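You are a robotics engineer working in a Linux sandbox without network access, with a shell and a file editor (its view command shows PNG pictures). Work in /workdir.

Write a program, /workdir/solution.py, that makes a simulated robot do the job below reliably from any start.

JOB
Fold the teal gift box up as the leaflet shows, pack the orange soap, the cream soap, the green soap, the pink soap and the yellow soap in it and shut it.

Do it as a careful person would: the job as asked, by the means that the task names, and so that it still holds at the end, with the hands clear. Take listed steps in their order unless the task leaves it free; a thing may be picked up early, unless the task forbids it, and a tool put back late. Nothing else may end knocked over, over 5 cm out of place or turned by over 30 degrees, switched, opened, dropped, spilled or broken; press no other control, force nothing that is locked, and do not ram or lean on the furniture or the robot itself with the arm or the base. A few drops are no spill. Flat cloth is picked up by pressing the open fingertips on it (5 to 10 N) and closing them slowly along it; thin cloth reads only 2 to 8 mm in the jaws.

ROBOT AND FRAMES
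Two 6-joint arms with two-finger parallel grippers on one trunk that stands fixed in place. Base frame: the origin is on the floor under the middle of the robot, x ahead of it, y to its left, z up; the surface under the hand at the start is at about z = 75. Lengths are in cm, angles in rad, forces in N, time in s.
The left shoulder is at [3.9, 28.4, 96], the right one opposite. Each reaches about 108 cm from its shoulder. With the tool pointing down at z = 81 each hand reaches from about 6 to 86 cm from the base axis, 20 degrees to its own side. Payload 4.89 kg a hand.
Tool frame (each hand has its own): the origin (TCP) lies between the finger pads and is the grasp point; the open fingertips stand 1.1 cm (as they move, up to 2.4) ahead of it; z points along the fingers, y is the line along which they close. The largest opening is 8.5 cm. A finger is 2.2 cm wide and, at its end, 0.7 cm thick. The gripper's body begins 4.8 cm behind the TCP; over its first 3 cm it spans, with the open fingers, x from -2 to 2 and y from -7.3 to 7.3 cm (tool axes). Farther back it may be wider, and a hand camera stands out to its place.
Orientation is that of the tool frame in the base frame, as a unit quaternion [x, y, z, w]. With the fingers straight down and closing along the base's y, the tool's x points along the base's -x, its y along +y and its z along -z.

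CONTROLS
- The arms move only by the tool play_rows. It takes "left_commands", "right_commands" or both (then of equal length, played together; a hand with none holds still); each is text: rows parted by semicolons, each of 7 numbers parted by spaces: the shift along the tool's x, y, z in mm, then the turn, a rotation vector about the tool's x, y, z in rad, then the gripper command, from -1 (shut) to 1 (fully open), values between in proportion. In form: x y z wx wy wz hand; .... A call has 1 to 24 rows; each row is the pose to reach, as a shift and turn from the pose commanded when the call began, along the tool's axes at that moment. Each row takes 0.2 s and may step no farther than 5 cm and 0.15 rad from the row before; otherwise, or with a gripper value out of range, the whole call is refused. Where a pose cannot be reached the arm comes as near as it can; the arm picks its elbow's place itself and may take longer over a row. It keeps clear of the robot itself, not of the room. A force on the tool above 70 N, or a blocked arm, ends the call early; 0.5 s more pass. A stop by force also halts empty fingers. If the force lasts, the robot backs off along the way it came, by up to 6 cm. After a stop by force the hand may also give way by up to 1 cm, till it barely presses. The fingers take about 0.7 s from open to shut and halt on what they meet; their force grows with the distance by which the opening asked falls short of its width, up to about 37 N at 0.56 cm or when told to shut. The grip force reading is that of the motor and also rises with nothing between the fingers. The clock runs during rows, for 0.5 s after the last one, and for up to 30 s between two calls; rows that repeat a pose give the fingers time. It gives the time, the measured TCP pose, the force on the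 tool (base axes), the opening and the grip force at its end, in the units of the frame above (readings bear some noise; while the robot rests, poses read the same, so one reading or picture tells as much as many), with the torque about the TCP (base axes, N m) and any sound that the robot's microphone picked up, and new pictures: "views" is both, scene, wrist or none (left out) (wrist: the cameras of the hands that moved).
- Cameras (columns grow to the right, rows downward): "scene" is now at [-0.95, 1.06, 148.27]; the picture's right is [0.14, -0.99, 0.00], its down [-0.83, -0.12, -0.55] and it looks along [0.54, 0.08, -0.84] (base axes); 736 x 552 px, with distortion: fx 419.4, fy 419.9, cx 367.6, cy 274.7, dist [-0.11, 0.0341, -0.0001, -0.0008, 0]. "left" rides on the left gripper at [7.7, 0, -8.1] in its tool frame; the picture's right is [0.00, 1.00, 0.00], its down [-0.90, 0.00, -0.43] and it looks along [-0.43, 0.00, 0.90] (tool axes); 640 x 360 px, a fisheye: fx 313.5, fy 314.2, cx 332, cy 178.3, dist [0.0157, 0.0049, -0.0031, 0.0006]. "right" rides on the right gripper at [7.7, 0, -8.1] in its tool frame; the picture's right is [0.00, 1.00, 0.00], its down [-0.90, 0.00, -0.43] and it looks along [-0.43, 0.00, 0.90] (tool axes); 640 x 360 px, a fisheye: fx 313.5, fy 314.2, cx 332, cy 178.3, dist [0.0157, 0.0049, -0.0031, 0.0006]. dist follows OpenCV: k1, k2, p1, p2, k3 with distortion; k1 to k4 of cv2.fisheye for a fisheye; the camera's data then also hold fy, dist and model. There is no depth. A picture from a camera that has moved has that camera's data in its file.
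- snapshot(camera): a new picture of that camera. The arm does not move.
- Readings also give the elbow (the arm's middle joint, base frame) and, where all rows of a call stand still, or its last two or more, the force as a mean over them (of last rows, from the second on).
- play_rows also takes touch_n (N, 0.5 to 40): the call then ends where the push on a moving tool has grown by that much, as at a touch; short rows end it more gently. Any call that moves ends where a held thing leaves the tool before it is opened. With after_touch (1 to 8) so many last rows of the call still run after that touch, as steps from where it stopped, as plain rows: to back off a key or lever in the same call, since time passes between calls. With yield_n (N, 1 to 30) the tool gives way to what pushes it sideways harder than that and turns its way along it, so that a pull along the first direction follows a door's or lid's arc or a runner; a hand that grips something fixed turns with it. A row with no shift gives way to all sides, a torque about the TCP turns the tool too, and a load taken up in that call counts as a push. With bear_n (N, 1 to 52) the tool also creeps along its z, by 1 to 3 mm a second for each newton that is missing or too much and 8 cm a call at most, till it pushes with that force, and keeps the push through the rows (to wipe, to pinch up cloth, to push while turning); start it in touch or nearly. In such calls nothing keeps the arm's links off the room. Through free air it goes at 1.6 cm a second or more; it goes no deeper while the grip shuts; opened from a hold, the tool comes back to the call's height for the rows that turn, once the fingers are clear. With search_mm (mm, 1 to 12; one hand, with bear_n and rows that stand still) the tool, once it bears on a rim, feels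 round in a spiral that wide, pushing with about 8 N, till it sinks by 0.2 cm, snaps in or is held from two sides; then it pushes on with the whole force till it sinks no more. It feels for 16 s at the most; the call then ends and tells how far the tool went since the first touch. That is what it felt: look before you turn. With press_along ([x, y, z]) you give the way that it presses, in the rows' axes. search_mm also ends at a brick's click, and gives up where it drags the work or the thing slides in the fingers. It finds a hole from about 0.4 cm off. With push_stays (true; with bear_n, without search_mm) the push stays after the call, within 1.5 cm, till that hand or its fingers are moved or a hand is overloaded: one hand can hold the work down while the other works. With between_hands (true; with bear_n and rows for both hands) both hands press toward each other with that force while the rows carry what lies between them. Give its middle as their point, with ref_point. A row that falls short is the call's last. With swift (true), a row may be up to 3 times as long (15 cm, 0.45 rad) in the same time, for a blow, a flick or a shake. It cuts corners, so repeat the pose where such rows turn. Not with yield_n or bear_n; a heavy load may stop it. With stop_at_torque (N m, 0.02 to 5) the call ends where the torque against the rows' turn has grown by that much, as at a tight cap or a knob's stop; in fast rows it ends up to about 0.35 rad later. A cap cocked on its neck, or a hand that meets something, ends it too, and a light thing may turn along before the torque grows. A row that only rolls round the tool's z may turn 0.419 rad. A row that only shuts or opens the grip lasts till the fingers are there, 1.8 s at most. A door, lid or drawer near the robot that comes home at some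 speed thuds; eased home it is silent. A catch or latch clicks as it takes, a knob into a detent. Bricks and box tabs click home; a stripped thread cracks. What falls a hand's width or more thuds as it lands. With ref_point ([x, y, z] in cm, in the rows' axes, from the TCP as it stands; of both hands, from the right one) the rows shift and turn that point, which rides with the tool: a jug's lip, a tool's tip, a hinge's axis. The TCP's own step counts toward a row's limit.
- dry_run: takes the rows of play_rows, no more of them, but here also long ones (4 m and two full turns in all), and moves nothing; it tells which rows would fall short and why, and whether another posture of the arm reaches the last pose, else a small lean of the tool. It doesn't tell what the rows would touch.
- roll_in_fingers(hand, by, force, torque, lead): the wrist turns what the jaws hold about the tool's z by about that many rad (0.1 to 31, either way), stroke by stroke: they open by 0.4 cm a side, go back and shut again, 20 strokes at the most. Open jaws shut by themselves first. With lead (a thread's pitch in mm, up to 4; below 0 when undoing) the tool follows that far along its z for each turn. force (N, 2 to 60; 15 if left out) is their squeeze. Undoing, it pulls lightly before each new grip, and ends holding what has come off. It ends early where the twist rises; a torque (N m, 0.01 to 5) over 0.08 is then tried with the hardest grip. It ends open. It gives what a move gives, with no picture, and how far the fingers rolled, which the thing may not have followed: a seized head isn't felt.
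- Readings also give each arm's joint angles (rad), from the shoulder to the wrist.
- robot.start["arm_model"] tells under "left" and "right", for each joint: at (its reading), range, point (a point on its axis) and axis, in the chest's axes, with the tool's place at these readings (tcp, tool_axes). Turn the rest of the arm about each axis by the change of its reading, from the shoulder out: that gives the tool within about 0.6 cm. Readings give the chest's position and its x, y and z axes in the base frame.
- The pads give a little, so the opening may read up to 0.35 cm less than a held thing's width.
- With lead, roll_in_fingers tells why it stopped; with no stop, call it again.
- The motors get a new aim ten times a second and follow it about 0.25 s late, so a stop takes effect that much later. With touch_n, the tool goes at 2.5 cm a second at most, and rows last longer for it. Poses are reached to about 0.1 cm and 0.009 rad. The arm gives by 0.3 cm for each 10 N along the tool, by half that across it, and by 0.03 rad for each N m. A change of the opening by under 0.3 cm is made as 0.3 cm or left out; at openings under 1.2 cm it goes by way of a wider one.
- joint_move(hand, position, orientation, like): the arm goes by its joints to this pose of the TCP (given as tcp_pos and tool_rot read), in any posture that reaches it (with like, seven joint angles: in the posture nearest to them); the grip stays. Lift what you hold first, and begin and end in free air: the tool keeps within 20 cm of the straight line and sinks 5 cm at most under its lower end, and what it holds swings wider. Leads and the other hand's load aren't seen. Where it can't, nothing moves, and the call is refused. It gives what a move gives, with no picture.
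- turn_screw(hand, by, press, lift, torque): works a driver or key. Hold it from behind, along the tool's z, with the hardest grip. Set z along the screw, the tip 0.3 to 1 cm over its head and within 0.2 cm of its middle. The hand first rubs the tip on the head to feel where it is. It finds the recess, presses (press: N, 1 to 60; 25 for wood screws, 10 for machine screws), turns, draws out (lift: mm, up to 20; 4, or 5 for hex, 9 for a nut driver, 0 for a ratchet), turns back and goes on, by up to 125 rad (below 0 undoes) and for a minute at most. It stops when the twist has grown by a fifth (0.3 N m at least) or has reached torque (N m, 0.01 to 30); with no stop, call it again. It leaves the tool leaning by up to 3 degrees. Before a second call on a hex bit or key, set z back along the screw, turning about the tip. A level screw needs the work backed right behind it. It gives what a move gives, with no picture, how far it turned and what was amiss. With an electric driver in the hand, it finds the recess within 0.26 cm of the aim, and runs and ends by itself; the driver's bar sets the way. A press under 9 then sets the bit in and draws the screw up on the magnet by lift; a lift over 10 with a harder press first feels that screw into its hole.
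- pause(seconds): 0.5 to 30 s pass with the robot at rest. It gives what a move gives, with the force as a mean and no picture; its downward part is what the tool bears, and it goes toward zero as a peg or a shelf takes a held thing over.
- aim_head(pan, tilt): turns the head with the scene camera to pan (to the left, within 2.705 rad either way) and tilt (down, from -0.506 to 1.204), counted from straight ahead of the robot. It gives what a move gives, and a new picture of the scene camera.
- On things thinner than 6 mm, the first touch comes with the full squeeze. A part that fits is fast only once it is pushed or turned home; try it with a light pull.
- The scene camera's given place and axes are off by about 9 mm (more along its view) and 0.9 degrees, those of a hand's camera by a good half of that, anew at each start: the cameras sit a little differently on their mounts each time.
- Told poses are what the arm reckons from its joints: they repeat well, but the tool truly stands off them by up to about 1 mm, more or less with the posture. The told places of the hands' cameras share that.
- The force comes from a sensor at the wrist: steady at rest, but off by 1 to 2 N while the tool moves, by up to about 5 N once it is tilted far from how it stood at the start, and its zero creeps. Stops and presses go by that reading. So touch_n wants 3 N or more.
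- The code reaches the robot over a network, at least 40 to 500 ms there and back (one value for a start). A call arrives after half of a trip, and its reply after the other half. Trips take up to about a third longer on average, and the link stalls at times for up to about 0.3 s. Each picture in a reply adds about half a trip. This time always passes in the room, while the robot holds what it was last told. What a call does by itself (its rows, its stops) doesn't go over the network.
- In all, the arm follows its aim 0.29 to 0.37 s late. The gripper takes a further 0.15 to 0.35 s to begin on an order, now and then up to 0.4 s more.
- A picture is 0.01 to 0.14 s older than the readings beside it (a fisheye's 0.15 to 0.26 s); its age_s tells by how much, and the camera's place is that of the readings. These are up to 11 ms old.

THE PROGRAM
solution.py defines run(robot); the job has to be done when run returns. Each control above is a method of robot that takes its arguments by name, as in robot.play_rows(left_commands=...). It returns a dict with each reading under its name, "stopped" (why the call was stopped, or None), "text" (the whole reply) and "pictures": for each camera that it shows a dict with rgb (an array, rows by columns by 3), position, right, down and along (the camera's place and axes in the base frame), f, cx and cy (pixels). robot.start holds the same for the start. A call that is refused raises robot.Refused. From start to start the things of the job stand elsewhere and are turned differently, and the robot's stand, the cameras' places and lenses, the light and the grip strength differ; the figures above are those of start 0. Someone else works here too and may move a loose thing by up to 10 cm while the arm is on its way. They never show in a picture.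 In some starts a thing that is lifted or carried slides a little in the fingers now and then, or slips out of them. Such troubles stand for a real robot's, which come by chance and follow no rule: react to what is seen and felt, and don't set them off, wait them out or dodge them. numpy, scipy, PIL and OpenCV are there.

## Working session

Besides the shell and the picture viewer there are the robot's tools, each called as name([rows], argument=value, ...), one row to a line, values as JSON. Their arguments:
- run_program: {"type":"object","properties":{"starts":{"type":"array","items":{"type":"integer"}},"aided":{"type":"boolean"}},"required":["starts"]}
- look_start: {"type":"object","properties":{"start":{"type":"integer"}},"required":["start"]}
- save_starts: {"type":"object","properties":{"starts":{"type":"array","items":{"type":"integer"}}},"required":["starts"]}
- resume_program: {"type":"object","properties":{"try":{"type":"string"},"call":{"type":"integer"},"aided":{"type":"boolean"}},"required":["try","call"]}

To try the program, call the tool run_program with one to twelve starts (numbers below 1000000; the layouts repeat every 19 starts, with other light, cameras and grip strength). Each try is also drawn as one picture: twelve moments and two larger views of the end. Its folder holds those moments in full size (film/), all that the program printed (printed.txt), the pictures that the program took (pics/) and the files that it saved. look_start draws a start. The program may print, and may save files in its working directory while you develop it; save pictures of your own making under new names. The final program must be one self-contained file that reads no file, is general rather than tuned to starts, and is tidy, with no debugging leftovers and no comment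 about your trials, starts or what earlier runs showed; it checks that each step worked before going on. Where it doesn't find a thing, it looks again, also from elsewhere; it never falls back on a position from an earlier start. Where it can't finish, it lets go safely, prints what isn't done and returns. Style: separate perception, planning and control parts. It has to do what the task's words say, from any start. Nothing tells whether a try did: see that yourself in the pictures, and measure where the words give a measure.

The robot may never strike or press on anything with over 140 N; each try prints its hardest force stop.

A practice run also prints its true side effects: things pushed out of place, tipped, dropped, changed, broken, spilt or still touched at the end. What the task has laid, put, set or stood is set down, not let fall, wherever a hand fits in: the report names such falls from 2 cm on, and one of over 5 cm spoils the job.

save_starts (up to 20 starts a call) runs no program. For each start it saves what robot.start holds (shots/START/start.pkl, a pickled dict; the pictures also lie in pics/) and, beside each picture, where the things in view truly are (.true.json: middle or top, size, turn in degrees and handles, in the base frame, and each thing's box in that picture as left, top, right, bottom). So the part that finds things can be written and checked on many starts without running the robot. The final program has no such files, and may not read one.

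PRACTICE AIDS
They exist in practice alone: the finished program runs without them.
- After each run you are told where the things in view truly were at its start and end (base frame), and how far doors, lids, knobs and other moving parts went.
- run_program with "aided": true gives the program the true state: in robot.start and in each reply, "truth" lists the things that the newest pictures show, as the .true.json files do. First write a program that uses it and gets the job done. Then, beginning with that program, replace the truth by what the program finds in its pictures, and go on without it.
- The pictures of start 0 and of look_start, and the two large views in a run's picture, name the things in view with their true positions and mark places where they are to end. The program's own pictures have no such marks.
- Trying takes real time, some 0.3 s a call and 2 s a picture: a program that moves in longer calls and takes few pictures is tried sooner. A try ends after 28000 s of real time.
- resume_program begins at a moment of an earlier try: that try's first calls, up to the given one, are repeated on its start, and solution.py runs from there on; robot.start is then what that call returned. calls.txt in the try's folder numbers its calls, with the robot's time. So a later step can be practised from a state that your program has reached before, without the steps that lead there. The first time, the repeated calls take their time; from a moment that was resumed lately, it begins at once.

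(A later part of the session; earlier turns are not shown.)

```bash
cd /workdir; cat src/b_perception.py
```

```text
# ======================================================================================================
# Perception
# ======================================================================================================

Sighting = namedtuple('Sighting', 'place angles doubt support')


def sample(image, pixels, outside=0.0):
    shape = pixels.shape[:-1]
    values = ndimage.map_coordinates(image, [pixels[..., 1].ravel(), pixels[..., 0].ravel()], order=1, cval=outside)
    return values.reshape(shape)


def morph(mask, operation, size):
    kernel = cv2.getStructuringElement(cv2.MORPH_ELLIPSE, (size, size))
    return cv2.morphologyEx(mask.astype(np.uint8), operation, kernel) > 0


def convex(mask):
    hull = cv2.convexHull(np.argwhere(mask)[:, ::-1].astype(np.int32))
    return cv2.fillConvexPoly(np.zeros(mask.shape, np.uint8), hull, 1) > 0


def signed_distance(mask):
    """Distance from the mask's border in cells, negative within it."""
    outer, inner = (cv2.distanceTransform(m.astype(np.uint8), cv2.DIST_L2, cv2.DIST_MASK_PRECISE) for m in (~mask, mask))
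    return np.minimum(outer, 1e3) - inner


class View:
    """One picture with its camera.  `mount` is the camera's error: a shift and a turn in its own axes."""

    def __init__(self, camera, picture, mount):
        self.camera, self.data, self.mount = camera, picture, mount
        self.told_origin = np.asarray(picture['position'], float)
        self.told_axes = np.column_stack([picture[key] for key in ('right', 'down', 'along')])
        self.rgb = cv2.GaussianBlur(np.asarray(picture['rgb'], np.float32), (0, 0), 0.7) + 4
        red, green, blue = np.moveaxis(self.rgb, -1, 0)
        self.red, self.blue, self.light = np.log(red / green), np.log(blue / green), self.rgb.mean(axis=-1)
        self.warmth = red - green
        self.teal = (self.red < -0.36) & (self.blue > -0.3) & (self.blue < 0.12)
        self.wood = (self.red > 0.08) & (self.red < 0.42) & (self.blue < -0.22) & (self.blue > -0.8)
        grey = (self.red > -0.36) & (self.red - self.blue < 0.33)
        self.foreign = morph(morph(grey, cv2.MORPH_OPEN, 5), cv2.MORPH_DILATE, 5).astype(np.float32)
        self.card = self.teal.astype(np.float32) - morph(self.wood, cv2.MORPH_OPEN, 3)

    @cached_property
    def contrast(self):
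        """The steepest change of colour or brightness, from one pixel to the next, near each pixel."""
        slopes = [np.hypot(*np.gradient(image)) for image in (self.red, self.blue, np.log(self.light))]
        return ndimage.maximum_filter(sum(slopes), 5)

    @property
    def origin(self):
        return self.told_origin + self.told_axes @ self.mount[:3]

    @property
    def axes(self):
        return self.told_axes @ Rotation.from_rotvec(self.mount[3:]).as_matrix()

    def project(self, points):
        x, y, z = np.moveaxis((points - self.origin) @ self.axes, -1, 0)
        k = self.data['dist']
        if self.data['model'] == 'fisheye':
            r = np.hypot(x, y) + 1e-9
            angle = np.arctan2(r, z)
            a2 = np.minimum(angle, 1.5) ** 2
            scale = angle * (1 + a2 * (k[0] + a2 * (k[1] + a2 * (k[2] + a2 * k[3])))) / r
            u, v = x * scale, y * scale
        else:
            x, y = x / np.maximum(z, 1e-3), y / np.maximum(z, 1e-3)
            r2 = np.minimum(x * x + y * y, 2.0)
            scale = 1 + r2 * (k[0] + r2 * (k[1] + r2 * k[4]))
            u = x * scale + 2 * k[2] * x * y + k[3] * (r2 + 2 * x * x)
            v = y * scale + 2 * k[3] * x * y + k[2] * (r2 + 2 * y * y)
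        return np.stack([self.data['cx'] + self.data['f'] * u, self.data['cy'] + self.data['fy'] * v], axis=-1)

    def shows(self, pixels, border=4):
        height, width = self.light.shape
        x, y = pixels[..., 0], pixels[..., 1]
        return (x > border) & (x < width - 1 - border) & (y > border) & (y < height - 1 - border)


class Grid:
    """Square cells over the table's plane; the first index runs along x, the second along y."""
    CELL = 0.5
    XS, YS = np.arange(5, 110, CELL), np.arange(-75, 85, CELL)

    @classmethod
    def points(cls, z):
        x, y = np.meshgrid(cls.XS, cls.YS, indexing='ij')
        return np.stack([x, y, np.full_like(x, z)], axis=-1)

    @classmethod
    def read(cls, image, x, y):
        i = np.clip(np.rint((x - cls.XS[0]) / cls.CELL).astype(int), 0, len(cls.XS) - 1)
        j = np.clip(np.rint((y - cls.YS[0]) / cls.CELL).astype(int), 0, len(cls.YS) - 1)
        return image[i, j]


# ---- the box ------------------------------------------------------------------------------------------

def first_hit(eye, targets, angles):
    """How far along the way from the eye to each target (1 = at it) a panel is first met."""
    nearest = np.full(len(targets), np.inf)
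    for panel, (R, t) in zip(PANELS.values(), panel_frames(angles).values()):
        start, way = (eye - t) @ R, (targets - eye) @ R
        share = (HALF - start[2]) / np.where(abs(way[:, 2]) < 1e-9, 1e-9, way[:, 2])
        hit = (share > 0) & inside(panel.outline, start + way * share[:, None], 0.02)
        nearest = np.where(hit, np.minimum(nearest, share), nearest)
    return nearest


class Edges:
    """The edges of the box that a view should show as a border of teal.

    A cut edge that faces the camera shows the card's brown core, so it has a second border where card lies behind it.
    """

    def __init__(self, view, place, angles, panels=None):
        self.view = view
        eye = place.local(view.origin)
        chosen = np.flatnonzero(np.isin(FINE_RIM.owner, [list(PANELS).index(name) for name in panels or PANELS]))
        index = np.concatenate([chosen, chosen[FINE_RIM.cut[chosen]]])
        near, cut = np.arange(len(index)) < len(chosen), FINE_RIM.cut[index]
        points, along, normal = (a[index] for a in FINE_RIM.folded(angles))
        sight = unit(eye - points)
        facing = np.sum(normal * sight, axis=1)
        core = cut & (np.sum(np.cross(along, normal) * sight, axis=1) > 0.5)
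        side = np.where((facing > 0) == near, 1, -1)[:, None]
        points = points + side * HALF * normal
        outward = unit(np.cross(along, sight)) * side
        distance = np.linalg.norm(eye - points, axis=1)
        at, within, beyond = ((first_hit(eye, points + k * outward, angles) - 1) * distance for k in (0, -0.25, 0.35))
        pixels = view.project(place.points(points))
        keep = near & (abs(facing) > 0.12) & (cut | np.isinf(beyond)) | core & np.isfinite(within) & (near | (within > 0.8))
        keep &= (at > -0.1) & view.shows(pixels) & (sample(view.foreign, pixels, 1.0) < 0.5)
        self.index, self.offset = index[keep], side[keep] * HALF
        self.pixels = pixels[keep]
        tangent = unit(view.project(place.points(points + 0.05 * along))[keep] - self.pixels)
        across = view.project(place.points(points + 0.05 * outward))[keep] - self.pixels
        self.normal = np.stack([-tangent[:, 1], tangent[:, 0]], axis=1)
        self.normal *= np.sign(np.sum(self.normal * across, axis=1))[:, None]
        self.scale = np.linalg.norm(across, axis=1) / 0.05

    def profile(self, image, steps, outside=0.0):
        return sample(image, self.pixels[:, None] + steps[None, :, None] * self.normal[:, None], outside)

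    def strength(self, reach):
        """For steps across each edge, how clearly teal gives way to a warm colour there."""
        limit = np.maximum(reach * self.scale, 2.0)
        steps = np.arange(-math.ceil(limit.max(initial=2.0)), math.ceil(limit.max(initial=2.0)) + 0.1, 0.5)
        rise = self.profile(self.view.warmth, steps + 1) - self.profile(self.view.warmth, steps - 1)
        rise /= self.profile(self.view.light, steps - 1.5, 255.0) + 10
        valid = (self.profile(self.view.red, steps - 2) < -0.33) & (self.profile(self.view.blue, steps - 2) > -0.3)
        valid &= (self.profile(self.view.foreign, steps, 1.0) < 0.5) & (abs(steps) <= limit[:, None])
        return steps, rise, valid, limit

    def search(self, reach):
        """Find the edges within reach; keep those that were found.  Gives the share found."""
        steps, rise, valid, limit = self.strength(reach)
        peak = valid & (rise > 0.2) & (rise >= np.roll(rise, 1, axis=1)) & (rise > np.roll(rise, -1, axis=1))
        peak[:, [0, -1]] = False
        merit = peak * np.minimum(rise, 0.5) * (1 - 0.6 * abs(steps) / limit[:, None])
        found = np.flatnonzero(merit.max(axis=1, initial=0) > 0)
        best = merit[found].argmax(axis=1)
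        before, at, after = (rise[found, best + k] for k in (-1, 0, 1))
        shift = steps[best] + 0.25 * (before - after) / (before - 2 * at + after)
        self.expected = len(self.index)
        self.index, self.offset, self.normal, self.scale = (
            a[found] for a in (self.index, self.offset, self.normal, self.scale))
        self.pixels = self.pixels[found] + shift[:, None] * self.normal

    def misfit(self, place, folded):
        points = folded[0][self.index] + self.offset * folded[2][self.index]
        miss = np.sum((self.view.project(place.points(points)) - self.pixels) * self.normal, axis=1)
        return miss / np.hypot(0.4, 0.05 * self.scale)

    def evidence(self, reach):
        """Positive for edges that are where they should be, negative where the card is missing."""
        _, rise, valid, _ = self.strength(reach)
        seen = np.clip((rise * valid).max(axis=1, initial=0) / 0.4, 0, 1)
        within = sample(self.view.card, self.pixels - self.normal * (0.35 * self.scale[:, None] + 1))
        return np.sum(seen ** 2 - 0.2 + np.minimum(within, 0))


def hanging_from(name):
    """A panel and all panels that it carries."""
    family = [name]
    for other, panel in PANELS.items():
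        if panel.parent in family:
            family.append(other)
    return family


def scan_angle(views, place, angles, names, low, high):
    """The angle, between low and high and the same for the named creases, that the pictures bear out best."""
    family = hanging_from(names[0])
    corners = np.vstack([PANELS[name].outline for name in family]) - PANELS[names[0]].hinge
    options = np.arange(low, high + 0.1, max(1.0, math.degrees(0.3 / np.max(corners @ PANELS[names[0]].out))))
    trials = [{**angles, **dict.fromkeys(names, float(a))} for a in options]
    return max(trials, key=lambda trial: sum(Edges(view, place, trial, family).evidence(0.2) for view in views))


def fit_box(views, place, angles, reaches=(1.0, 0.5, 0.25), calibrate=(), slack=4.0, locked=()):
    """Fit the box's place and the angles of its folded, loose creases to the edges in the views.

    The mounts of the cameras named in `calibrate` are fitted too, and are changed in place.
    """
    names = [name for name in PANELS if angles[name] and name not in locked]
    mounts = [next(view.mount for view in views if view.camera == camera) for camera in calibrate]
    state = np.concatenate([[place.x, place.y, place.yaw], [angles[name] for name in names], *mounts])
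    prior = np.concatenate([state[:3 + len(names)], np.zeros(6 * len(mounts))])
    spread = np.concatenate([[1.0, 1.0, 3.0], [slack] * len(names), *[[0.5] * 3 + [0.009] * 3 for _ in mounts]])

    def unpack(state):
        for k, mount in enumerate(mounts):
            mount[:] = state[3 + len(names) + 6 * k:][:6]
        return Place(*state[:3], place.z), {**angles, **dict(zip(names, state[3:]))}

    def misfit(state, edges):
        where, folds = unpack(state)
        folded = FINE_RIM.folded(folds)
        return np.concatenate([e.misfit(where, folded) for e in edges])

    for reach in reaches:
        edges = [Edges(view, *unpack(state)) for view in views]
        for e in edges:
            e.search(reach)
        for _ in range(3):
            miss = misfit(state, edges)
            slopes = np.column_stack([(misfit(state + step, edges) - miss) / 0.01 for step in np.diag(spread * 0.01)])
            weight = 0.2 / (1 + (miss / (6 * reach)) ** 2) ** 2
            normal = slopes.T @ (slopes * weight[:, None]) + np.eye(len(state))
            state = state - spread * np.linalg.solve(normal, slopes.T @ (miss * weight) + (state - prior) / spread)
    good = np.sum(abs(misfit(state, edges)) < 2.5)
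    doubt = dict(zip(['x', 'y', 'yaw', *names], spread * np.sqrt(np.diag(np.linalg.inv(normal)))))
    return Sighting(*unpack(state), doubt, good / max(sum(e.expected for e in edges), 60))


def search_box(view, z, angles):
    """Where the box, folded by the given angles, covers the most teal in the view; None if it is not there."""
    cells = Grid.points(z)
    labels, count = ndimage.label(morph(sample(view.card, view.project(cells)) > 0.5, cv2.MORPH_CLOSE, 5))
    points, along, normal = COARSE_RIM.folded(angles)
    points = points + 0.7 * np.cross(normal, along)
    shifts = np.array([(x, y, 0) for x in range(-8, 9) for y in range(-8, 9)], float)
    best, best_score = None, 0.4
    for label in np.flatnonzero(np.bincount(labels.ravel())[1:] * Grid.CELL ** 2 > 150) + 1:
        middle = cells[labels == label].mean(axis=0)
        for yaw in range(-180, 180, 4):
            turned = points @ turn(Z, yaw).T
            lifted = (middle - view.origin) * turned[:, 2].mean() / (z - view.origin[2])
            origins = middle - (turned.mean(axis=0) - lifted) * (1, 1, 0) + shifts
            card = sample(view.card, view.project(origins[:, None] + turned))
            scores = np.mean(card + np.minimum(card, 0), axis=1)
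            if scores.max() > best_score:
                best_score, best = scores.max(), Place(*origins[scores.argmax(), :2], yaw, z)
    return best
```

```bash
cd /workdir; cat dev/shim.py; cat dev/mock.py; cat dev/build.py
```

```text
"""Development wrapper: logs each step and compares what is seen with the truth."""
import sys, time, traceback; sys.path.insert(0,'/workdir/dev')
import sol, numpy as np, pickle
from sol import *
from replay import Rec
NAMES={'lid flap':'flap','left lid wing':'left wing','right lid wing':'right wing'}
SH={'floor':'FL','left side':'LS','right side':'RS','left front ear':'LF','left back ear':'LB','right front ear':'RF','right back ear':'RB','front wall':'FW','wall top':'WT','inner wall':'IW','back wall':'BW','lid':'LID','flap':'FLAP','left wing':'LW','right wing':'RW'}
CAP=1750
def truth_of(replies):
    place=None; ang={}; soaps={}
    for r in replies:
        for t in (r.get('truth') or []) if isinstance(r,dict) else []:
            n=t['name']
            if n=='teal gift box': place=Place(t['centre'][0],t['centre'][1],t['yaw'],75.); ang['floor']=t['tilt']
            elif n.startswith('teal') and 'now' in t: ang[NAMES.get(n[14:],n[14:])]=t['now']
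            elif n.endswith('soap'): soaps[n[:-5]]=t
    return place,ang,soaps
def install(R,out,stop=None,override=False):
    def P(*a): out.append('[%d] '%len(R.log)+' '.join(map(str,a)))
    look0=Eyes.look; state={'ang':{}}
    def look(self,cams,*scans,**kw):
        n=len(R.log); rec=dict(call=n,cams=cams,scans=scans,kw=kw,place=(self.place.x,self.place.y,self.place.yaw,self.place.z),angles=dict(self.angles),mounts={k:v.copy() for k,v in self.mounts.items()})
        R.looks.append(rec)
        try: seen=look0(self,cams,*scans,**kw)
        except Failure: P('look FAILED'); raise
        tp,ta,_=truth_of([r for _,_,r in R.log[n:]]); p=self.place
        txt='  look sup %.2f'%seen.support
        if tp:
            e=tp.local(p.origin); txt+=' err %.2f %.2f %.1f'%(e[0],e[1],wrap(p.yaw-tp.yaw))
            for k,a in ta.items():
                if abs(a-state['ang'].get(k,0))>2.5 or abs(a-self.angles[k])>4: txt+=' %s=%.0f(%.0f)'%(SH[k],a,self.angles[k]); state['ang'][k]=a
        else:
            txt+=' at %.1f %.1f %.1f'%(p.x,p.y,p.yaw)
            for k,a in self.angles.items():
                if abs(a-state['ang'].get(k,0))>2.5: txt+=' %s=%.0f'%(SH[k],a); state['ang'][k]=a
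        P(txt); return seen
    Eyes.look=look
    cal0=Eyes.calibrate
    def cal(self,views):
        ok=cal0(self,views); tp,_,_=truth_of([r for _,_,r in R.log[-30:]]); p=self.place
        P('calib',ok,'z %.2f'%p.z,'at %.1f %.1f %.1f'%(p.x,p.y,p.yaw),*(['err %.2f %.2f %.2f'%(p.x-tp.x,p.y-tp.y,wrap(p.yaw-tp.yaw))] if tp else [])); return ok
    Eyes.calibrate=cal
    play0=Hands.play
    def play(self,paths,touch=None):
        if self.reply.get('time',0)>CAP: P('CAP'); raise SystemExit
        try: play0(self,paths,touch)
        except Failure as e:
            P('  STOP',str(e)[:80],*[str(v)[:110] for k,v in self.reply.items() if 'out of reach' in k]); raise
        finally:
            if self.reply.get('heard'): P('  heard',self.reply['heard'])
    Hands.play=play
    def traced(cls,name):
        f=getattr(cls,name)
        def g(self,*a,**k):
            if name==stop: raise SystemExit
            if name in('slide','drag'): P(' ',name,*a[:-1],*['(%.0f %.0f %.0f)'%(p.x,p.y,p.yaw) for p in(self.eyes.place,a[-1])])
            else: P(name,*[x for x in a if isinstance(x,(int,str))],'t=%.0f'%self.hands.reply['time'])
            return f(self,*a,**k)
        setattr(cls,name,g)
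    for n in('fold_side','fold_ear','roll_front','raise_back','fold_wings','fold_flap','stand_lid','pack','shut','slide','drag','lay_flat','search'): traced(Job,n)
    sol.print=lambda *a: P('!!',*a)
    fs0=sol.find_soap
    def fs(view,colour,z,*a,**k):
        fits=fs0(view,colour,z,*a,**k)
        if k.get('slack')==0.1 or view.camera=='scene' or 'slack' not in k and not a or 77<z<79 and not(fits and fits[0].misfit<.12 and abs(fits[0].place.z-z)<.25): return fits
        t=truth_of([R.log[-1][2]])[2].get(colour); txt='  soap %s'%colour
        if fits:
            f=fits[0]; c=f.place.origin+Z*f.size[2]/2; txt+=' n%d h%.1f fit %.2f'%(len(fits),f.size[2],f.misfit)
            txt+=' err %.2f %.2f %.2f %.0f'%(*(c-t['centre']),wrap(f.place.yaw-t['yaw'],180)) if t else ' at %.1f %.1f %.1f %.0f'%(*c,f.place.yaw)
        else: txt+=' NONE'
        if t: txt+=' true %s %s tilt %s'%(t['centre'],t['yaw'],t.get('tilt'))
        P(txt); return fits
    sol.find_soap=fs
    return P
LAYOUTS=[(44,21,11),(53,6,-110),(54,24,-124),(37,14,-82),(47,5,-92),(52,31,-8),(48,18,-105),(49,6,-81),(41,25,-116),(38,15,-92),(52,22,-99),(44,25,-63),(54,17,-109),(42,23,-104),(38,12,-79),(45,22,-104),(35,17,-91),(40,21,-92),(39,22,-92)]
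def inject(R,P):
    """Practice faults, listed per layout in faults.json."""
    import json,os
    tp=truth_of([R.start])[0]
    if not tp or not os.path.exists('/workdir/dev/faults.json'): return
    lay=min(range(19),key=lambda i:np.hypot(tp.x-LAYOUTS[i][0],tp.y-LAYOUTS[i][1])+abs(wrap(tp.yaw-LAYOUTS[i][2]))/4)
    F=json.load(open('/workdir/dev/faults.json')).get(str(lay),{}); P('layout',lay,F)
    def once(owner,name,key,do):
        f=getattr(owner,name)
        def g(*a,**k):
            if F.pop(key,None): P('!! INJECT',key); return do()
            return f(*a,**k)
        setattr(owner,name,g)
    def fail(): raise Failure('injected')
    once(sol,'pinching_front','pinch',fail); once(sol,'drawing_down','draw',fail); once(Job,'tuck_flap','noflap',lambda:None); once(Job,'lock_front','nolock',lambda:None)
    put0=Job.put
    def put(self,colour,grip,spot):
        at=F.pop(colour,None)
        if not at: return put0(self,colour,grip,spot)
        P('!! INJECT drop',colour,at)
        pose=tip_pose((at[0],at[1],self.CARRY+grip.depth),turn(Z,at[2])@-V,gap=grip.width)._replace(gap=grip.width-0.4)
        self.cross(self.eyes.place.pose(pose),self.CARRY); self.go(1,[pose._replace(gap=grip.width+0.8)]*4)
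        raise Failure('injected drop')
    Job.put=put
def main(robot,stop=None,show=25):
    R=Rec(robot); R.looks=[]; out=[]; inject(R,install(R,out,stop)); t=time.time()
    try: sol.run(R)
    except SystemExit: pass
    except Exception: out.append(traceback.format_exc()[-900:])
    finally:
        open('trace.txt','w').write('\n'.join(out)+'\n')
        print('\n'.join(out[-show:]) if show else '','\nreal %.0f s'%(time.time()-t),time.strftime('%H:%M:%S'),{k:round(v) for k,v in R.spent.items()}); R.save()
"""Kinematic dry run of the whole program: reach, clearances, time."""
from t2 import *
import inspect, collections
def elbow(arm,p,R):
    w,j,n=arm.joints(p,R); j=j-arm.offset*n; d=j-arm.base; d=d-n*(d@n); L=min(np.linalg.norm(d),arm.upper+arm.fore-.01); e=unit(d); up=np.cross(e,n); up*=np.sign(up[2])
    a=(arm.upper**2-arm.fore**2+L*L)/(2*L); return arm.base+e*a+up*math.sqrt(max(arm.upper**2-a*a,0))
def handpts(g):
    L=fingertip_lead(g); P=[]
    for s in(-1,1):
        for x in(-1.1,1.1):
            for y,z in((g/2,L),(g/2+.7,L),(g/2,L-1),(g/2+.9,L-1),(g/2,L-2),(g/2+1.1,L-2),(g/2+1.5,L-3.5),(g/2+2,L-5)): P.append((x,s*y,z))
        for x in(-2,2):
            for z in(-4.8,-6.3,-7.8): P.append((x,s*(3.8+g*.41),z))
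    for z in(-9,-12,-15,-18):
        for a in range(0,360,45): P.append((4*cos(a),4*sin(a),z))
    for x in(6,9.5):
        for y in(-2,2):
            for z in(-7.5,-11): P.append((x,y,z))
    return np.array(P)
def card_dist(pts,angles):
    best=(9,'')
    for (n,pan),(R,t) in zip(PANELS.items(),panel_frames(angles).values()):
        q=(pts-t)@R; inward=unit(np.cross(Z,np.roll(pan.outline,-1,0)-pan.outline))
        out=np.maximum(-(q@inward.T-np.sum(pan.outline*inward,1)).min(1),0); d=np.hypot(out,q[:,2]-HALF).min()-HALF
        best=min(best,(d,n))
    return best
class Fake:
    class Refused(Exception): pass
    def __init__(s,seed):
        s.start,s.T,s.tp,v,s.soaps,s.arms,s.tb=setup(seed); s.t=0; s.n=0; s.pics=0; s.notes={}; s.grip={}
        s.pose={k:Pose(np.array(s.start[h+'_tcp_pos']),Rotation.from_quat(s.start[h+'_tool_rot']).as_matrix(),8.5) for k,h in HANDS.items()}
    def where(s):
        f=[x.function for x in inspect.stack(0) if x.filename.endswith('sol.py') and x.function not in('play','follow','go','persist','work','run','<listcomp>')]
        return '<'.join(dict.fromkeys(f))
    def note(s,kind,val,w,extra=''):
        k=(w,kind)
        if k not in s.notes or val<s.notes[k][0]: s.notes[k]=(val,extra)
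    def reply(s):
        r={'stopped':None,'time':s.t}
        for k,h in HANDS.items():
            p,R,g=s.pose[k]; r.update({h+'_tcp_pos':p,h+'_tool_rot':Rotation.from_matrix(R).as_quat(),h+'_opening':max(g,s.grip.get(k,.2)),h+'_ft_force':np.zeros(3),h+'_elbow':elbow(s.arms[k],p,R)})
        r['heard']='click, click'; return r
    def pause(s,seconds): s.t+=seconds+.3; s.n+=1; return s.reply()
    def play_rows(s,touch_n=None,**cmd):
        w=s.where(); rows={k:np.array([list(map(float,r.split())) for r in cmd[h+'_commands'].split(';')]) for k,h in HANDS.items() if h+'_commands' in cmd}
        base=dict(s.pose); N=len(next(iter(rows.values()))); assert N<=24
        for i in range(N):
            for k,r in rows.items():
                a=s.pose[k]; b=Pose(base[k].p+base[k].R@r[i,:3]/10,base[k].R@Rotation.from_rotvec(r[i,3:6]).as_matrix(),(r[i,6]+1)*4.25)
                assert np.linalg.norm(a.p-b.p)<5 and Rotation.from_matrix(a.R.T@b.R).magnitude()<.15; s.pose[k]=b
                lw=s.arms[k].leeway(b.p,b.R)
                if lw<-.6: s.note('reach '+HANDS[k],lw,w,'roll %.0f'%s.arms[k].roll(b.p,b.R))
                c=min(s.tb.clearance(c)-rad for c,rad in s.arms[k].balls(*b))
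                if c<0 and 'pack' not in w: s.note('things '+HANDS[k],c,w)
                if s.job.eyes.place and 'travel' in w.split('<')[0]:
                    pts=np.vstack([s.job.eyes.place.local(a.p+(b.p-a.p)*f+handpts(b.gap)@b.R.T) for f in(.25,.5,.75,1)])
                    d,n=card_dist(pts,s.job.eyes.angles)
                    if d<1.0 and not(i<1 and 'FIRST' not in s.notes): s.note('card '+HANDS[k],d,w,n+' row %d/%d'%(i+1,N))
            A,B=[s.arms[k].whole(s.pose[k]) for k in HANDS]
            d=np.linalg.norm(np.array([c for c,_ in A])[:,None]-np.array([c for c,_ in B]),axis=-1)-np.array([r for _,r in A])[:,None]-np.array([r for _,r in B])
            if d.min()<-1.6: s.note('arms',d.min(),w,'%d %d row %d/%d'%(*np.unravel_index(d.argmin(),d.shape),i+1,N))
        s.t+=N*.2+.8; s.n+=1; return s.reply()
RES={('side',0,115):86,('front ear',-44,-1):-13,('front ear',-44,125):76,('back ear',-44,125):92,('front wall',30,100):90,('back wall',0,70):43,('back wall',0,50):20,('back wall',.1,45):20,('back wall',10,75):43,
 ('lid',0,30):3,('lid',-10,20):1,('lid',.1,45):10,('lid',55,72):63,('lid',.1,55):10,('lid',20,96):92,('flap',0,60):22,('flap',0,115):79,('wing',0,100):49,('floor',.1,30):3,('wing',30,92):88,('flap',30,92):88}
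def main(seed):
    F=Fake(seed); job=F.job=Job(F); E=job.eyes; log=[]
    def look(cams,*scans,reach=1):
        F.t+=.6*len(cams); F.pics+=len(cams)
        for *names,lo,hi in scans: E.angles={**E.angles,**dict.fromkeys(names,RES[(names[0].replace('left ','').replace('right ',''),lo,hi)])}
    def view(c): F.t+=.6; F.pics+=1; return c
    E.look=look; E.view=view; E.calibrate=lambda v:True; E.find_blank=lambda:setattr(E,'place',F.tp)
    sol.find_soaps=lambda v,z:dict(F.soaps); sol.Table=lambda *a:F.tb; truth=dict(F.soaps)
    def fs(view,colour,z,sizes=None,slack=0): return [] if z>77 else [truth[colour]]
    sol.find_soap=fs
    def force(side):
        w=F.where().split('<')[0]; return Z*30 if w=='press' else Z*5 if w=='stand_on_wall' else inspect.stack(0)[1].frame.f_locals['crease'].out*15+Z*3
    job.force=force; job.soaps_showing=lambda:set(SOAP_COLOURS) if 'pack_soaps' in F.where() else set()
    def touches(side,poses,f,step=.5):
        w=F.where().split('<')[0]; H=job.hands
        if w=='feel_table': H.go(side,[shifted(poses[0],Z*3.3)],step); return True
        if w=='set_down':
            H.go(side,[shifted(poses[0],Z)],step); L=inspect.stack(0)[2].frame.f_locals; sp=L['spot']; F.grip={}
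            truth[L['colour']]=Soap(Place(*E.place.points(sp.origin)[:2],E.place.yaw+sp.yaw,75.3),SOAP,0); return True
        H.go(side,poses,step); g=inspect.stack(0)[1].frame.f_locals['grip']; F.grip={1:g.width}; log.append('w%.0f'%g.width); return False
    job.hands.touches=touches
    for n in('slide','drag'):
        def wrapf(f,n):
            def g(*a): log.append('%s:%s%s(%d %d %d)'%(F.where().split('<')[-1],n,a[:-1],a[-1].x,a[-1].y,a[-1].yaw)); return f(*a)
            return g
        setattr(job,n,wrapf(getattr(job,n),n))
    job.work(); print(seed,'t %.0f calls %d pics %d worker %d'%(F.t,F.n,F.pics,job.lid_worker()),*log)
    for (w,k),(v,e) in F.notes.items(): print('   ',k,'%.1f'%v,w,e)
for s in sys.argv[1:]: main(int(s))
import glob,sys
def source(): return ''.join(open(f).read() for f in sorted(glob.glob('/workdir/src/[a-z]_*.py')))
open('/workdir/dev/sol.py','w').write(source())
if 'final' in sys.argv: open('/workdir/solution.py','w').write(source())
```

```bash
cd /workdir; ls runs | tail -30; ls runs/058_start20 | head -20; cat dev/lk.py dev/lg.py dev/st.py dev/t14.py dev/an.py
```

```text
055_start5
055_start7
056_start14
056_start16
056_start18
056_start9
057_start19
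057_start21
057_start25
057_start27
057_start28
057_start29
057_start30
057_start32
057_start34
057_start35
057_start36
057_start37
058_start19
058_start20
058_start22
058_start23
058_start24
058_start25
058_start26
058_start30
058_start31
058_start33
058_start36
058_start37
calls.txt
film
film.png
log.pkl
pics
printed.txt
solution.py
trace.txt
"""Replays a logged look: lk.py run call [overlay]"""
from vis import *
import shim
def rundir(run):
    import os
    return f'/workdir/runs/{run}' if os.path.isdir(f'/workdir/runs/{run}') else sorted(glob.glob(f'/workdir/runs/{run}*'))[0]
def load(run):
    return pickle.load(open(rundir(run)+'/log.pkl','rb'))
def truth_at(d,n,m):
    """truth accumulated up to call m"""
    ang=dict(FLAT); tp=None
    for name,k,r in d['log'][:m]:
        p,a,_=shim.truth_of([r])
        if p: tp=p
        ang.update(a)
    return tp,ang
def views_of(d,L):
    n=L['call']; vs=[]
    for name,k,r in d['log'][n:n+len(L['cams'])]:
        c=k['camera']; vs.append(View(c,r['pictures'][c],L['mounts'][c].copy()))
    return vs
def err(tp,p):
    e=tp.local(p.origin); return '%.2f %.2f %.1f'%(e[0],e[1],wrap(p.yaw-tp.yaw))
if __name__=='__main__':
    d=load(sys.argv[1]); L=min(d['looks'],key=lambda L:abs(L['call']+len(L['cams'])-int(sys.argv[2])))
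    vs=views_of(d,L); tp,ta=truth_at(d,L['call'],L['call']+len(vs))
    E=Eyes(None); E.place=Place(*L['place']); E.angles=L['angles']
    s=E.follow(vs,E.place,L['scans'],L['kw'].get('reach',1.0))
    print('both',err(tp,s.place),'%.2f'%s.support,{k:(round(a),round(ta[k])) for k,a in s.angles.items() if a or abs(ta[k])>2})
    for v in vs:
        q=E.follow([v],E.place,L['scans'],L['kw'].get('reach',1.0)); print(v.camera,err(tp,q.place),'%.2f'%q.support,{k:(round(a),round(ta[k])) for k,a in q.angles.items() if a},np.round(v.mount,3))
    sheet([overlay(v,s.place,s.angles,1.5) for v in vs]+([overlay(v,Place(tp.x,tp.y,tp.yaw,s.place.z),ta,1.5) for v in vs] if len(sys.argv)>3 else []),2)
import pickle,sys,numpy as np
d=pickle.load(open(f'/workdir/runs/{sys.argv[1]}/log.pkl','rb')); a,b=int(sys.argv[2]),int(sys.argv[3])
for i,(n,k,r) in enumerate(d['log'][a-1:b],a):
    if n=='snapshot' or not isinstance(r,dict): print(i,n,k); continue
    hs=[h for h in('left','right') if h+'_commands' in k]
    print(i,n[:4],'t%.1f'%r['time'],*['%s[%d] %s w%.2f'%(h[0],k[h+'_commands'].count(';')+1,r[h+'_tcp_pos'],r[h+'_opening']) for h in hs],'FL',r['left_ft_force'],'FR',r['right_ft_force'],(r['stopped'] or '')[:60],r.get('heard') or '')
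"""st.py run a b panels...: tool in the true box frame, with true angles"""
from lk import *
run,a,b=sys.argv[1],int(sys.argv[2]),int(sys.argv[3]); INV={v:k for k,v in shim.SH.items()}
d=load(run)
for j in range(a-1,min(b,len(d['log']))):
    nm,k,r=d['log'][j]
    if not isinstance(r,dict): print(j+1,nm,r); continue
    if nm=='snapshot': print(j+1,'snap',k['camera']); continue
    tp,ta=truth_at(d,0,j+1); txt=''
    for h in('left','right'):
        if h+'_commands' in k:
            R=Rotation.from_quat(r[h+'_tool_rot']).as_matrix(); w=r[h+'_opening']
            p=tp.local(np.array(r[h+'_tcp_pos'])+R[:,2]*fingertip_lead(min(w,8.5))); txt+=' %s[%d] tip %.2f %.2f %.2f w%.2f'%(h[0],k[h+'_commands'].count(';')+1,*p,w)
    print(j+1,txt or nm,'FL %.0f %.0f %.0f FR %.0f %.0f %.0f'%(*(np.array(r['left_ft_force'])@tp.R),*(np.array(r['right_ft_force'])@tp.R)),'box %.1f %.1f %.0f'%(tp.x,tp.y,tp.yaw),*['%s=%.0f'%(n,ta[INV[n]]) for n in sys.argv[4:]],(r['stopped'] or '')[:40],r.get('heard') or '')
from lk import *
def gaps(d,r):
    st=d['start']; ch=np.array(st['chest position']); arms={s:Arm(st['arm_model'][h],ch) for s,h in HANDS.items()}
    P={s:Pose(np.array(r[h+'_tcp_pos']),Rotation.from_quat(r[h+'_tool_rot']).as_matrix(),min(8.5,r[h+'_opening'])) for s,h in HANDS.items()}
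    A,B=[arms[s].whole(P[s]) for s in HANDS]
    D=np.linalg.norm(np.array([c for c,_ in A])[:,None]-np.array([c for c,_ in B]),axis=-1)-np.array([r for _,r in A])[:,None]-np.array([r for _,r in B])
    i,j=np.unravel_index(D.argmin(),D.shape); return D.min(),int(i),int(j)
met=[];free=[]
for run in sys.argv[1:]:
    d=load(run); tr=[(int(l[1:].split(']')[0]),l.split()[1]) for l in open(rundir(run)+'/trace.txt') if ' t=' in l]; F={}
    for j,(n,k,r) in enumerate(d['log'],1):
        if n!='play_rows' or not isinstance(r,dict): continue
        g=gaps(d,r); step=([s for c,s in tr if c<j] or ['survey'])[-1]
        if 'meet the other arm' in r['text']: met.append((round(g[0],1),g[1],g[2]))
        elif g[0]<F.get(step,(1.0,))[0]: F[step]=(round(float(g[0]),1),g[1],g[2])
    print(run,F)
import collections; print(sorted(collections.Counter((float(a),b,c) for a,b,c in met).items()))
"""an.py runs: odd looks, retries and step times"""
import sys,re
for run in sys.argv[1:]:
    print('==',run); step=last=''
    for l in open(f'/workdir/runs/{run}/trace.txt').read().split('\n'):
        m=re.match(r'\[(\d+)\] (\w.*) t=',l)
        if m: step=m.group(2)
        m=re.search(r'look sup (\S+) err (\S+) (\S+) (\S+)',l); odd=[]
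        if m:
            s,a,b,c=map(float,m.groups())
            if s<.4 or abs(a)>.33 or abs(b)>.33 or abs(c)>1.6: odd.append(m.group(0))
            odd+=['%s=%s(%s)'%x for x in re.findall(r'(\w+)=(-?\d+)\((-?\d+)\)',l) if abs(int(x[1])-int(x[2]))>12]
        m=re.search(r'soap (\w+) n\d+ h(\S+) fit (\S+) err (\S+) (\S+) (\S+) (\S+)',l)
        if step=='shut' and 'soap' in l: continue
        if m and float(m.group(6))<1.1 and (m.group(2)!='2.2' or max(abs(float(m.group(k))) for k in(4,5))>.45 or abs(float(m.group(7)))>4): odd.append(l[6:120])
        if 'NONE' in l or '!!' in l or 'CAP' in l or 'Error' in l or 'FAILED' in l or 'STOP' in l and 'changed by as much' not in l: odd.append(l[6:130])
        key=re.sub(r'[\d.]+','',' '.join(odd))
        if key==last: continue
        if odd: last=key
        if odd: print(' ',l.split(']')[0]+']',step,':',*odd)
```

```bash
cd /workdir; for r in 20 23 36; do echo == $r; awk '/\] pack /{p=1} p' runs/058_start$r/trace.txt | grep -v 'changed by as much' | cut -c1-150 | awk '/INJECT/{q=1} q' | head -42; done
```

```text
== 20
[290] !! INJECT drop cream [-6, 3, 20]
[293] !! Trying again: injected drop
[295]   soap cream n1 h2.2 fit 0.11 err 0.86 0.07 -1.77 -2 true [50.2, 17.7, 78.6] -79.0 tilt 0
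[295]   soap cream n1 h2.2 fit 0.07 err 0.24 -0.10 0.11 0 true [50.2, 17.7, 78.6] -79.0 tilt 0
[295] search cream t=835
[298]   soap cream n1 h2.2 fit 0.28 err -5.77 -79.92 -2.14 -6 true [50.2, 17.7, 78.6] -79.0 tilt 0
[298]   soap cream n1 h2.2 fit 0.27 err -10.07 -61.87 0.22 58 true [50.2, 17.7, 78.6] -79.0 tilt 0
[301]   soap cream n2 h2.2 fit 0.11 err 1.10 0.35 -1.92 -2 true [50.2, 17.7, 78.6] -79.0 tilt 0
[301]   soap cream n2 h2.2 fit 0.11 err 0.06 -0.12 0.21 -1 true [50.2, 17.7, 78.6] -79.0 tilt 0
[303]   soap cream n2 h2.2 fit 0.15 err 1.31 1.63 -1.95 -1 true [50.2, 17.7, 78.6] -79.0 tilt 0
[303]   soap cream n1 h2.2 fit 0.16 err 0.09 -0.22 0.15 -2 true [50.2, 17.7, 78.6] -79.0 tilt 0
[305]   soap cream n1 h2.2 fit 0.09 err -0.02 2.03 -1.91 1 true [50.2, 17.7, 78.6] -79.0 tilt 0
[305]   soap cream n1 h2.2 fit 0.07 err -0.33 1.54 0.21 5 true [50.2, 17.7, 78.6] -79.0 tilt 0
[312] !! Trying again: the cream soap is not in sight
[316]   look sup 0.64 err 0.13 -0.04 0.1 LB=92(88)
[317] pack cream t=887
[320]   soap cream n1 h6.0 fit 0.19 err -6.38 -61.83 -0.07 75 true [50.2, 17.7, 78.6] -79.0 tilt 0
[320]   soap cream n1 h2.2 fit 0.15 err -7.16 -60.28 0.31 75 true [50.2, 17.7, 78.6] -79.0 tilt 0
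[322]   soap cream NONE true [50.2, 17.7, 78.6] -79.0 tilt 0
[322]   soap cream NONE true [50.2, 17.7, 78.6] -79.0 tilt 0
[322] search cream t=897
[324]   soap cream n1 h6.0 fit 0.21 err 8.98 -62.63 -0.17 79 true [50.2, 17.7, 78.6] -79.0 tilt 0
[324]   soap cream NONE true [50.2, 17.7, 78.6] -79.0 tilt 0
[326]   soap cream n1 h6.0 fit 0.26 err -32.65 -74.97 -0.12 -69 true [50.2, 17.7, 78.6] -79.0 tilt 0
[326]   soap cream NONE true [50.2, 17.7, 78.6] -79.0 tilt 0
[326] search cream t=909
[328]   soap cream n2 h2.2 fit 0.19 err -43.28 -78.81 -1.94 -66 true [50.2, 17.7, 78.6] -79.0 tilt 0
[328]   soap cream n2 h2.2 fit 0.18 err -39.17 -76.79 0.25 -66 true [50.2, 17.7, 78.6] -79.0 tilt 0
[331]   soap cream n2 h2.2 fit 0.11 err 1.15 0.32 -1.95 -6 true [50.2, 17.7, 78.6] -79.0 tilt 0
[331]   soap cream n2 h2.2 fit 0.11 err 0.13 -0.16 0.18 -4 true [50.2, 17.7, 78.6] -79.0 tilt 0
[333]   soap cream n1 h2.2 fit 0.15 err 1.25 1.52 -1.91 -3 true [50.2, 17.7, 78.6] -79.0 tilt 0
[333]   soap cream n1 h2.2 fit 0.13 err 0.11 0.13 0.14 -1 true [50.2, 17.7, 78.6] -79.0 tilt 0
[335]   soap cream n1 h2.2 fit 0.08 err -0.06 2.07 -1.91 -1 true [50.2, 17.7, 78.6] -79.0 tilt 0
[335]   soap cream n1 h2.2 fit 0.08 err -0.35 1.65 0.21 5 true [50.2, 17.7, 78.6] -79.0 tilt 0
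[342] !! Trying again: the cream soap is not in sight
[346]   look sup 0.65 err 0.14 -0.03 0.1
[347] pack cream t=958
[350]   soap cream NONE true [50.2, 17.7, 78.6] -79.0 tilt 0
[350]   soap cream n1 h2.2 fit 0.28 err -4.14 -63.50 0.59 -15 true [50.2, 17.7, 78.6] -79.0 tilt 0
[350] search cream t=964
[352]   soap cream NONE true [50.2, 17.7, 78.6] -79.0 tilt 0
[352]   soap cream NONE true [50.2, 17.7, 78.6] -79.0 tilt 0
== 23
[387] !! INJECT drop green [10.2, -2, 0]
[389] !! Trying again: injected drop
[391]   soap green n1 h4.2 fit 0.14 err 0.17 -0.13 -0.08 -0 true [42.7, -5.7, 77.4] 6.0 tilt 90
[391]   soap green NONE true [42.7, -5.7, 77.4] 6.0 tilt 90
[393]   soap green NONE true [42.7, -5.7, 77.4] 6.0 tilt 90
[393]   soap green n1 h2.2 fit 0.27 err -0.19 1.43 1.37 -1 true [42.7, -5.7, 77.4] 6.0 tilt 90
[393] search green t=989
[395]   soap green n1 h4.2 fit 0.17 err 0.14 -0.04 0.06 2 true [42.7, -5.7, 77.4] 6.0 tilt 90
[395]   soap green n1 h2.2 fit 0.22 err 0.85 -0.14 0.98 1 true [42.7, -5.7, 77.4] 6.0 tilt 90
[397]   soap green NONE true [42.7, -5.7, 77.4] 6.0 tilt 90
[397]   soap green n1 h2.2 fit 0.28 err -0.14 0.65 1.29 -1 true [42.7, -5.7, 77.4] 6.0 tilt 90
[397] search green t=999
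[399]   soap green n1 h4.2 fit 0.16 err 0.19 -0.17 -0.02 1 true [42.7, -5.7, 77.4] 6.0 tilt 90
[399]   soap green n1 h2.2 fit 0.26 err 0.79 -0.34 1.02 -3 true [42.7, -5.7, 77.4] 6.0 tilt 90
[401]   soap green NONE true [42.7, -5.7, 77.4] 6.0 tilt 90
[401]   soap green n1 h2.2 fit 0.28 err -0.22 1.44 1.36 -2 true [42.7, -5.7, 77.4] 6.0 tilt 90
[401] search green t=1009
[403]   soap green n1 h4.2 fit 0.17 err 0.16 -0.11 0.01 1 true [42.7, -5.7, 77.4] 6.0 tilt 90
[403]   soap green n1 h2.2 fit 0.23 err 0.81 -0.15 1.00 1 true [42.7, -5.7, 77.4] 6.0 tilt 90
[405]   soap green NONE true [42.7, -5.7, 77.4] 6.0 tilt 90
[405]   soap green n1 h2.2 fit 0.28 err -0.14 0.64 1.26 -3 true [42.7, -5.7, 77.4] 6.0 tilt 90
[405] search green t=1020
[407]   soap green n1 h4.2 fit 0.17 err 0.22 -0.08 -0.01 1 true [42.7, -5.7, 77.4] 6.0 tilt 90
[407]   soap green n1 h2.2 fit 0.23 err 0.83 -0.13 1.01 1 true [42.7, -5.7, 77.4] 6.0 tilt 90
[409]   soap green NONE true [42.7, -5.7, 77.4] 6.0 tilt 90
[409]   soap green n1 h2.2 fit 0.28 err -0.19 1.42 1.39 -1 true [42.7, -5.7, 77.4] 6.0 tilt 90
[409] search green t=1030
[411]   soap green n1 h4.2 fit 0.17 err 0.19 -0.11 -0.01 2 true [42.7, -5.7, 77.4] 6.0 tilt 90
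[411]   soap green n1 h2.2 fit 0.24 err 0.75 -0.23 1.04 -1 true [42.7, -5.7, 77.4] 6.0 tilt 90
[413]   soap green NONE true [42.7, -5.7, 77.4] 6.0 tilt 90
[413]   soap green n1 h2.2 fit 0.28 err -0.14 0.55 1.31 -2 true [42.7, -5.7, 77.4] 6.0 tilt 90
[413] search green t=1041
[415]   soap green n1 h4.2 fit 0.16 err 0.16 -0.08 0.02 2 true [42.7, -5.7, 77.4] 6.0 tilt 90
[415]   soap green n1 h2.2 fit 0.23 err 0.82 -0.21 1.00 -1 true [42.7, -5.7, 77.4] 6.0 tilt 90
[417]   soap green NONE true [42.7, -5.7, 77.4] 6.0 tilt 90
[417]   soap green n1 h2.2 fit 0.28 err -0.19 1.43 1.39 -2 true [42.7, -5.7, 77.4] 6.0 tilt 90
[417] search green t=1051
[419]   soap green n1 h4.2 fit 0.17 err 0.16 -0.06 0.02 2 true [42.7, -5.7, 77.4] 6.0 tilt 90
[419]   soap green n1 h2.2 fit 0.22 err 0.79 -0.12 1.01 1 true [42.7, -5.7, 77.4] 6.0 tilt 90
[421]   soap green NONE true [42.7, -5.7, 77.4] 6.0 tilt 90
[421]   soap green n1 h2.2 fit 0.30 err -0.20 1.24 1.42 -1 true [42.7, -5.7, 77.4] 6.0 tilt 90
[421] search green t=1062
== 36
[377] !! INJECT drop yellow [7.5, 0.5, 0]
[380] !! Trying again: injected drop
[382]   soap yellow n1 h4.2 fit 0.24 err 0.18 -0.12 0.29 2 true [40.5, 12.9, 77.4] -102.0 tilt 90
[382]   soap yellow n1 h2.2 fit 0.23 err 1.19 -0.31 1.41 1 true [40.5, 12.9, 77.4] -102.0 tilt 90
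[384]   soap yellow n1 h4.2 fit 0.26 err 0.55 -0.12 0.18 1 true [40.5, 12.9, 77.4] -102.0 tilt 90
[384]   soap yellow n1 h2.2 fit 0.25 err -0.00 -0.01 1.19 6 true [40.5, 12.9, 77.4] -102.0 tilt 90
[386]   soap yellow n1 h2.2 fit 0.29 err 1.75 -0.53 -0.63 7 true [40.5, 12.9, 77.4] -102.0 tilt 90
[386]   soap yellow n1 h2.2 fit 0.23 err 1.10 -0.21 1.16 4 true [40.5, 12.9, 77.4] -102.0 tilt 90
[388]   soap yellow n1 h2.2 fit 0.29 err 1.87 -0.59 -0.86 8 true [40.5, 12.9, 77.4] -102.0 tilt 90
[388]   soap yellow n1 h2.2 fit 0.24 err 1.21 -0.22 1.22 3 true [40.5, 12.9, 77.4] -102.0 tilt 90
[392] !! Trying again: missed the soap
[394]   soap yellow NONE true [40.5, 13.0, 77.4] -101.0 tilt 90
[394]   soap yellow n1 h2.2 fit 0.25 err 1.31 -0.19 1.36 1 true [40.5, 13.0, 77.4] -101.0 tilt 90
[396]   soap yellow n1 h2.2 fit 0.28 err 1.90 -0.62 -0.87 6 true [40.5, 13.0, 77.4] -101.0 tilt 90
[396]   soap yellow n1 h2.2 fit 0.23 err 1.26 -0.19 1.26 1 true [40.5, 13.0, 77.4] -101.0 tilt 90
[400] !! Trying again: missed the soap
[402]   soap yellow NONE true [40.6, 13.2, 77.4] -101.0 tilt 90
[402]   soap yellow n1 h2.2 fit 0.26 err 1.23 -0.26 1.41 1 true [40.6, 13.2, 77.4] -101.0 tilt 90
[404]   soap yellow n1 h2.2 fit 0.28 err 1.85 -0.68 -0.89 5 true [40.6, 13.2, 77.4] -101.0 tilt 90
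[404]   soap yellow n1 h2.2 fit 0.23 err 1.20 -0.23 1.29 1 true [40.6, 13.2, 77.4] -101.0 tilt 90
[408] !! Trying again: missed the soap
[410]   soap yellow n1 h2.2 fit 0.30 err 1.86 -0.51 -0.81 5 true [40.6, 13.3, 77.4] -101.0 tilt 90
[410]   soap yellow n1 h2.2 fit 0.25 err 1.28 -0.15 1.35 1 true [40.6, 13.3, 77.4] -101.0 tilt 90
[412]   soap yellow n1 h2.2 fit 0.29 err 1.92 -0.61 -0.83 4 true [40.6, 13.3, 77.4] -101.0 tilt 90
[412]   soap yellow n1 h2.2 fit 0.24 err 1.26 -0.16 1.32 1 true [40.6, 13.3, 77.4] -101.0 tilt 90
[416] !! Trying again: missed the soap
[418]   soap yellow NONE true [40.6, 13.6, 77.4] -100.0 tilt 90
[418]   soap yellow n1 h2.2 fit 0.25 err 1.28 -0.23 1.41 0 true [40.6, 13.6, 77.4] -100.0 tilt 90
[420]   soap yellow n1 h2.2 fit 0.29 err 1.86 -0.67 -0.85 5 true [40.6, 13.6, 77.4] -100.0 tilt 90
[420]   soap yellow n1 h2.2 fit 0.23 err 1.25 -0.24 1.28 0 true [40.6, 13.6, 77.4] -100.0 tilt 90
[424] !! Trying again: missed the soap
[426]   soap yellow NONE true [40.7, 13.7, 77.4] -101.0 tilt 90
[426]   soap yellow n1 h2.2 fit 0.25 err 1.23 -0.19 1.37 2 true [40.7, 13.7, 77.4] -101.0 tilt 90
[430] !! Trying again: the yellow soap is not in the box
[434]   look sup 0.68 err 0.05 -0.14 -0.4 WT=88(83) LW=48(44) LB=90(84)
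[435] pack yellow t=1032
[437]   soap yellow n1 h4.2 fit 0.26 err 0.07 -0.00 0.13 -4 true [40.7, 13.7, 77.4] -101.0 tilt 90
[437]   soap yellow n1 h2.2 fit 0.23 err 1.18 -0.18 1.27 1 true [40.7, 13.7, 77.4] -101.0 tilt 90
[441] !! Trying again: missed the soap
[443]   soap yellow NONE true [40.7, 13.9, 77.4] -101.0 tilt 90
[443]   soap yellow n1 h2.2 fit 0.26 err 1.26 -0.22 1.38 1 true [40.7, 13.9, 77.4] -101.0 tilt 90
[445]   soap yellow n1 h2.2 fit 0.28 err 1.89 -0.69 -0.85 5 true [40.7, 13.9, 77.4] -101.0 tilt 90
```

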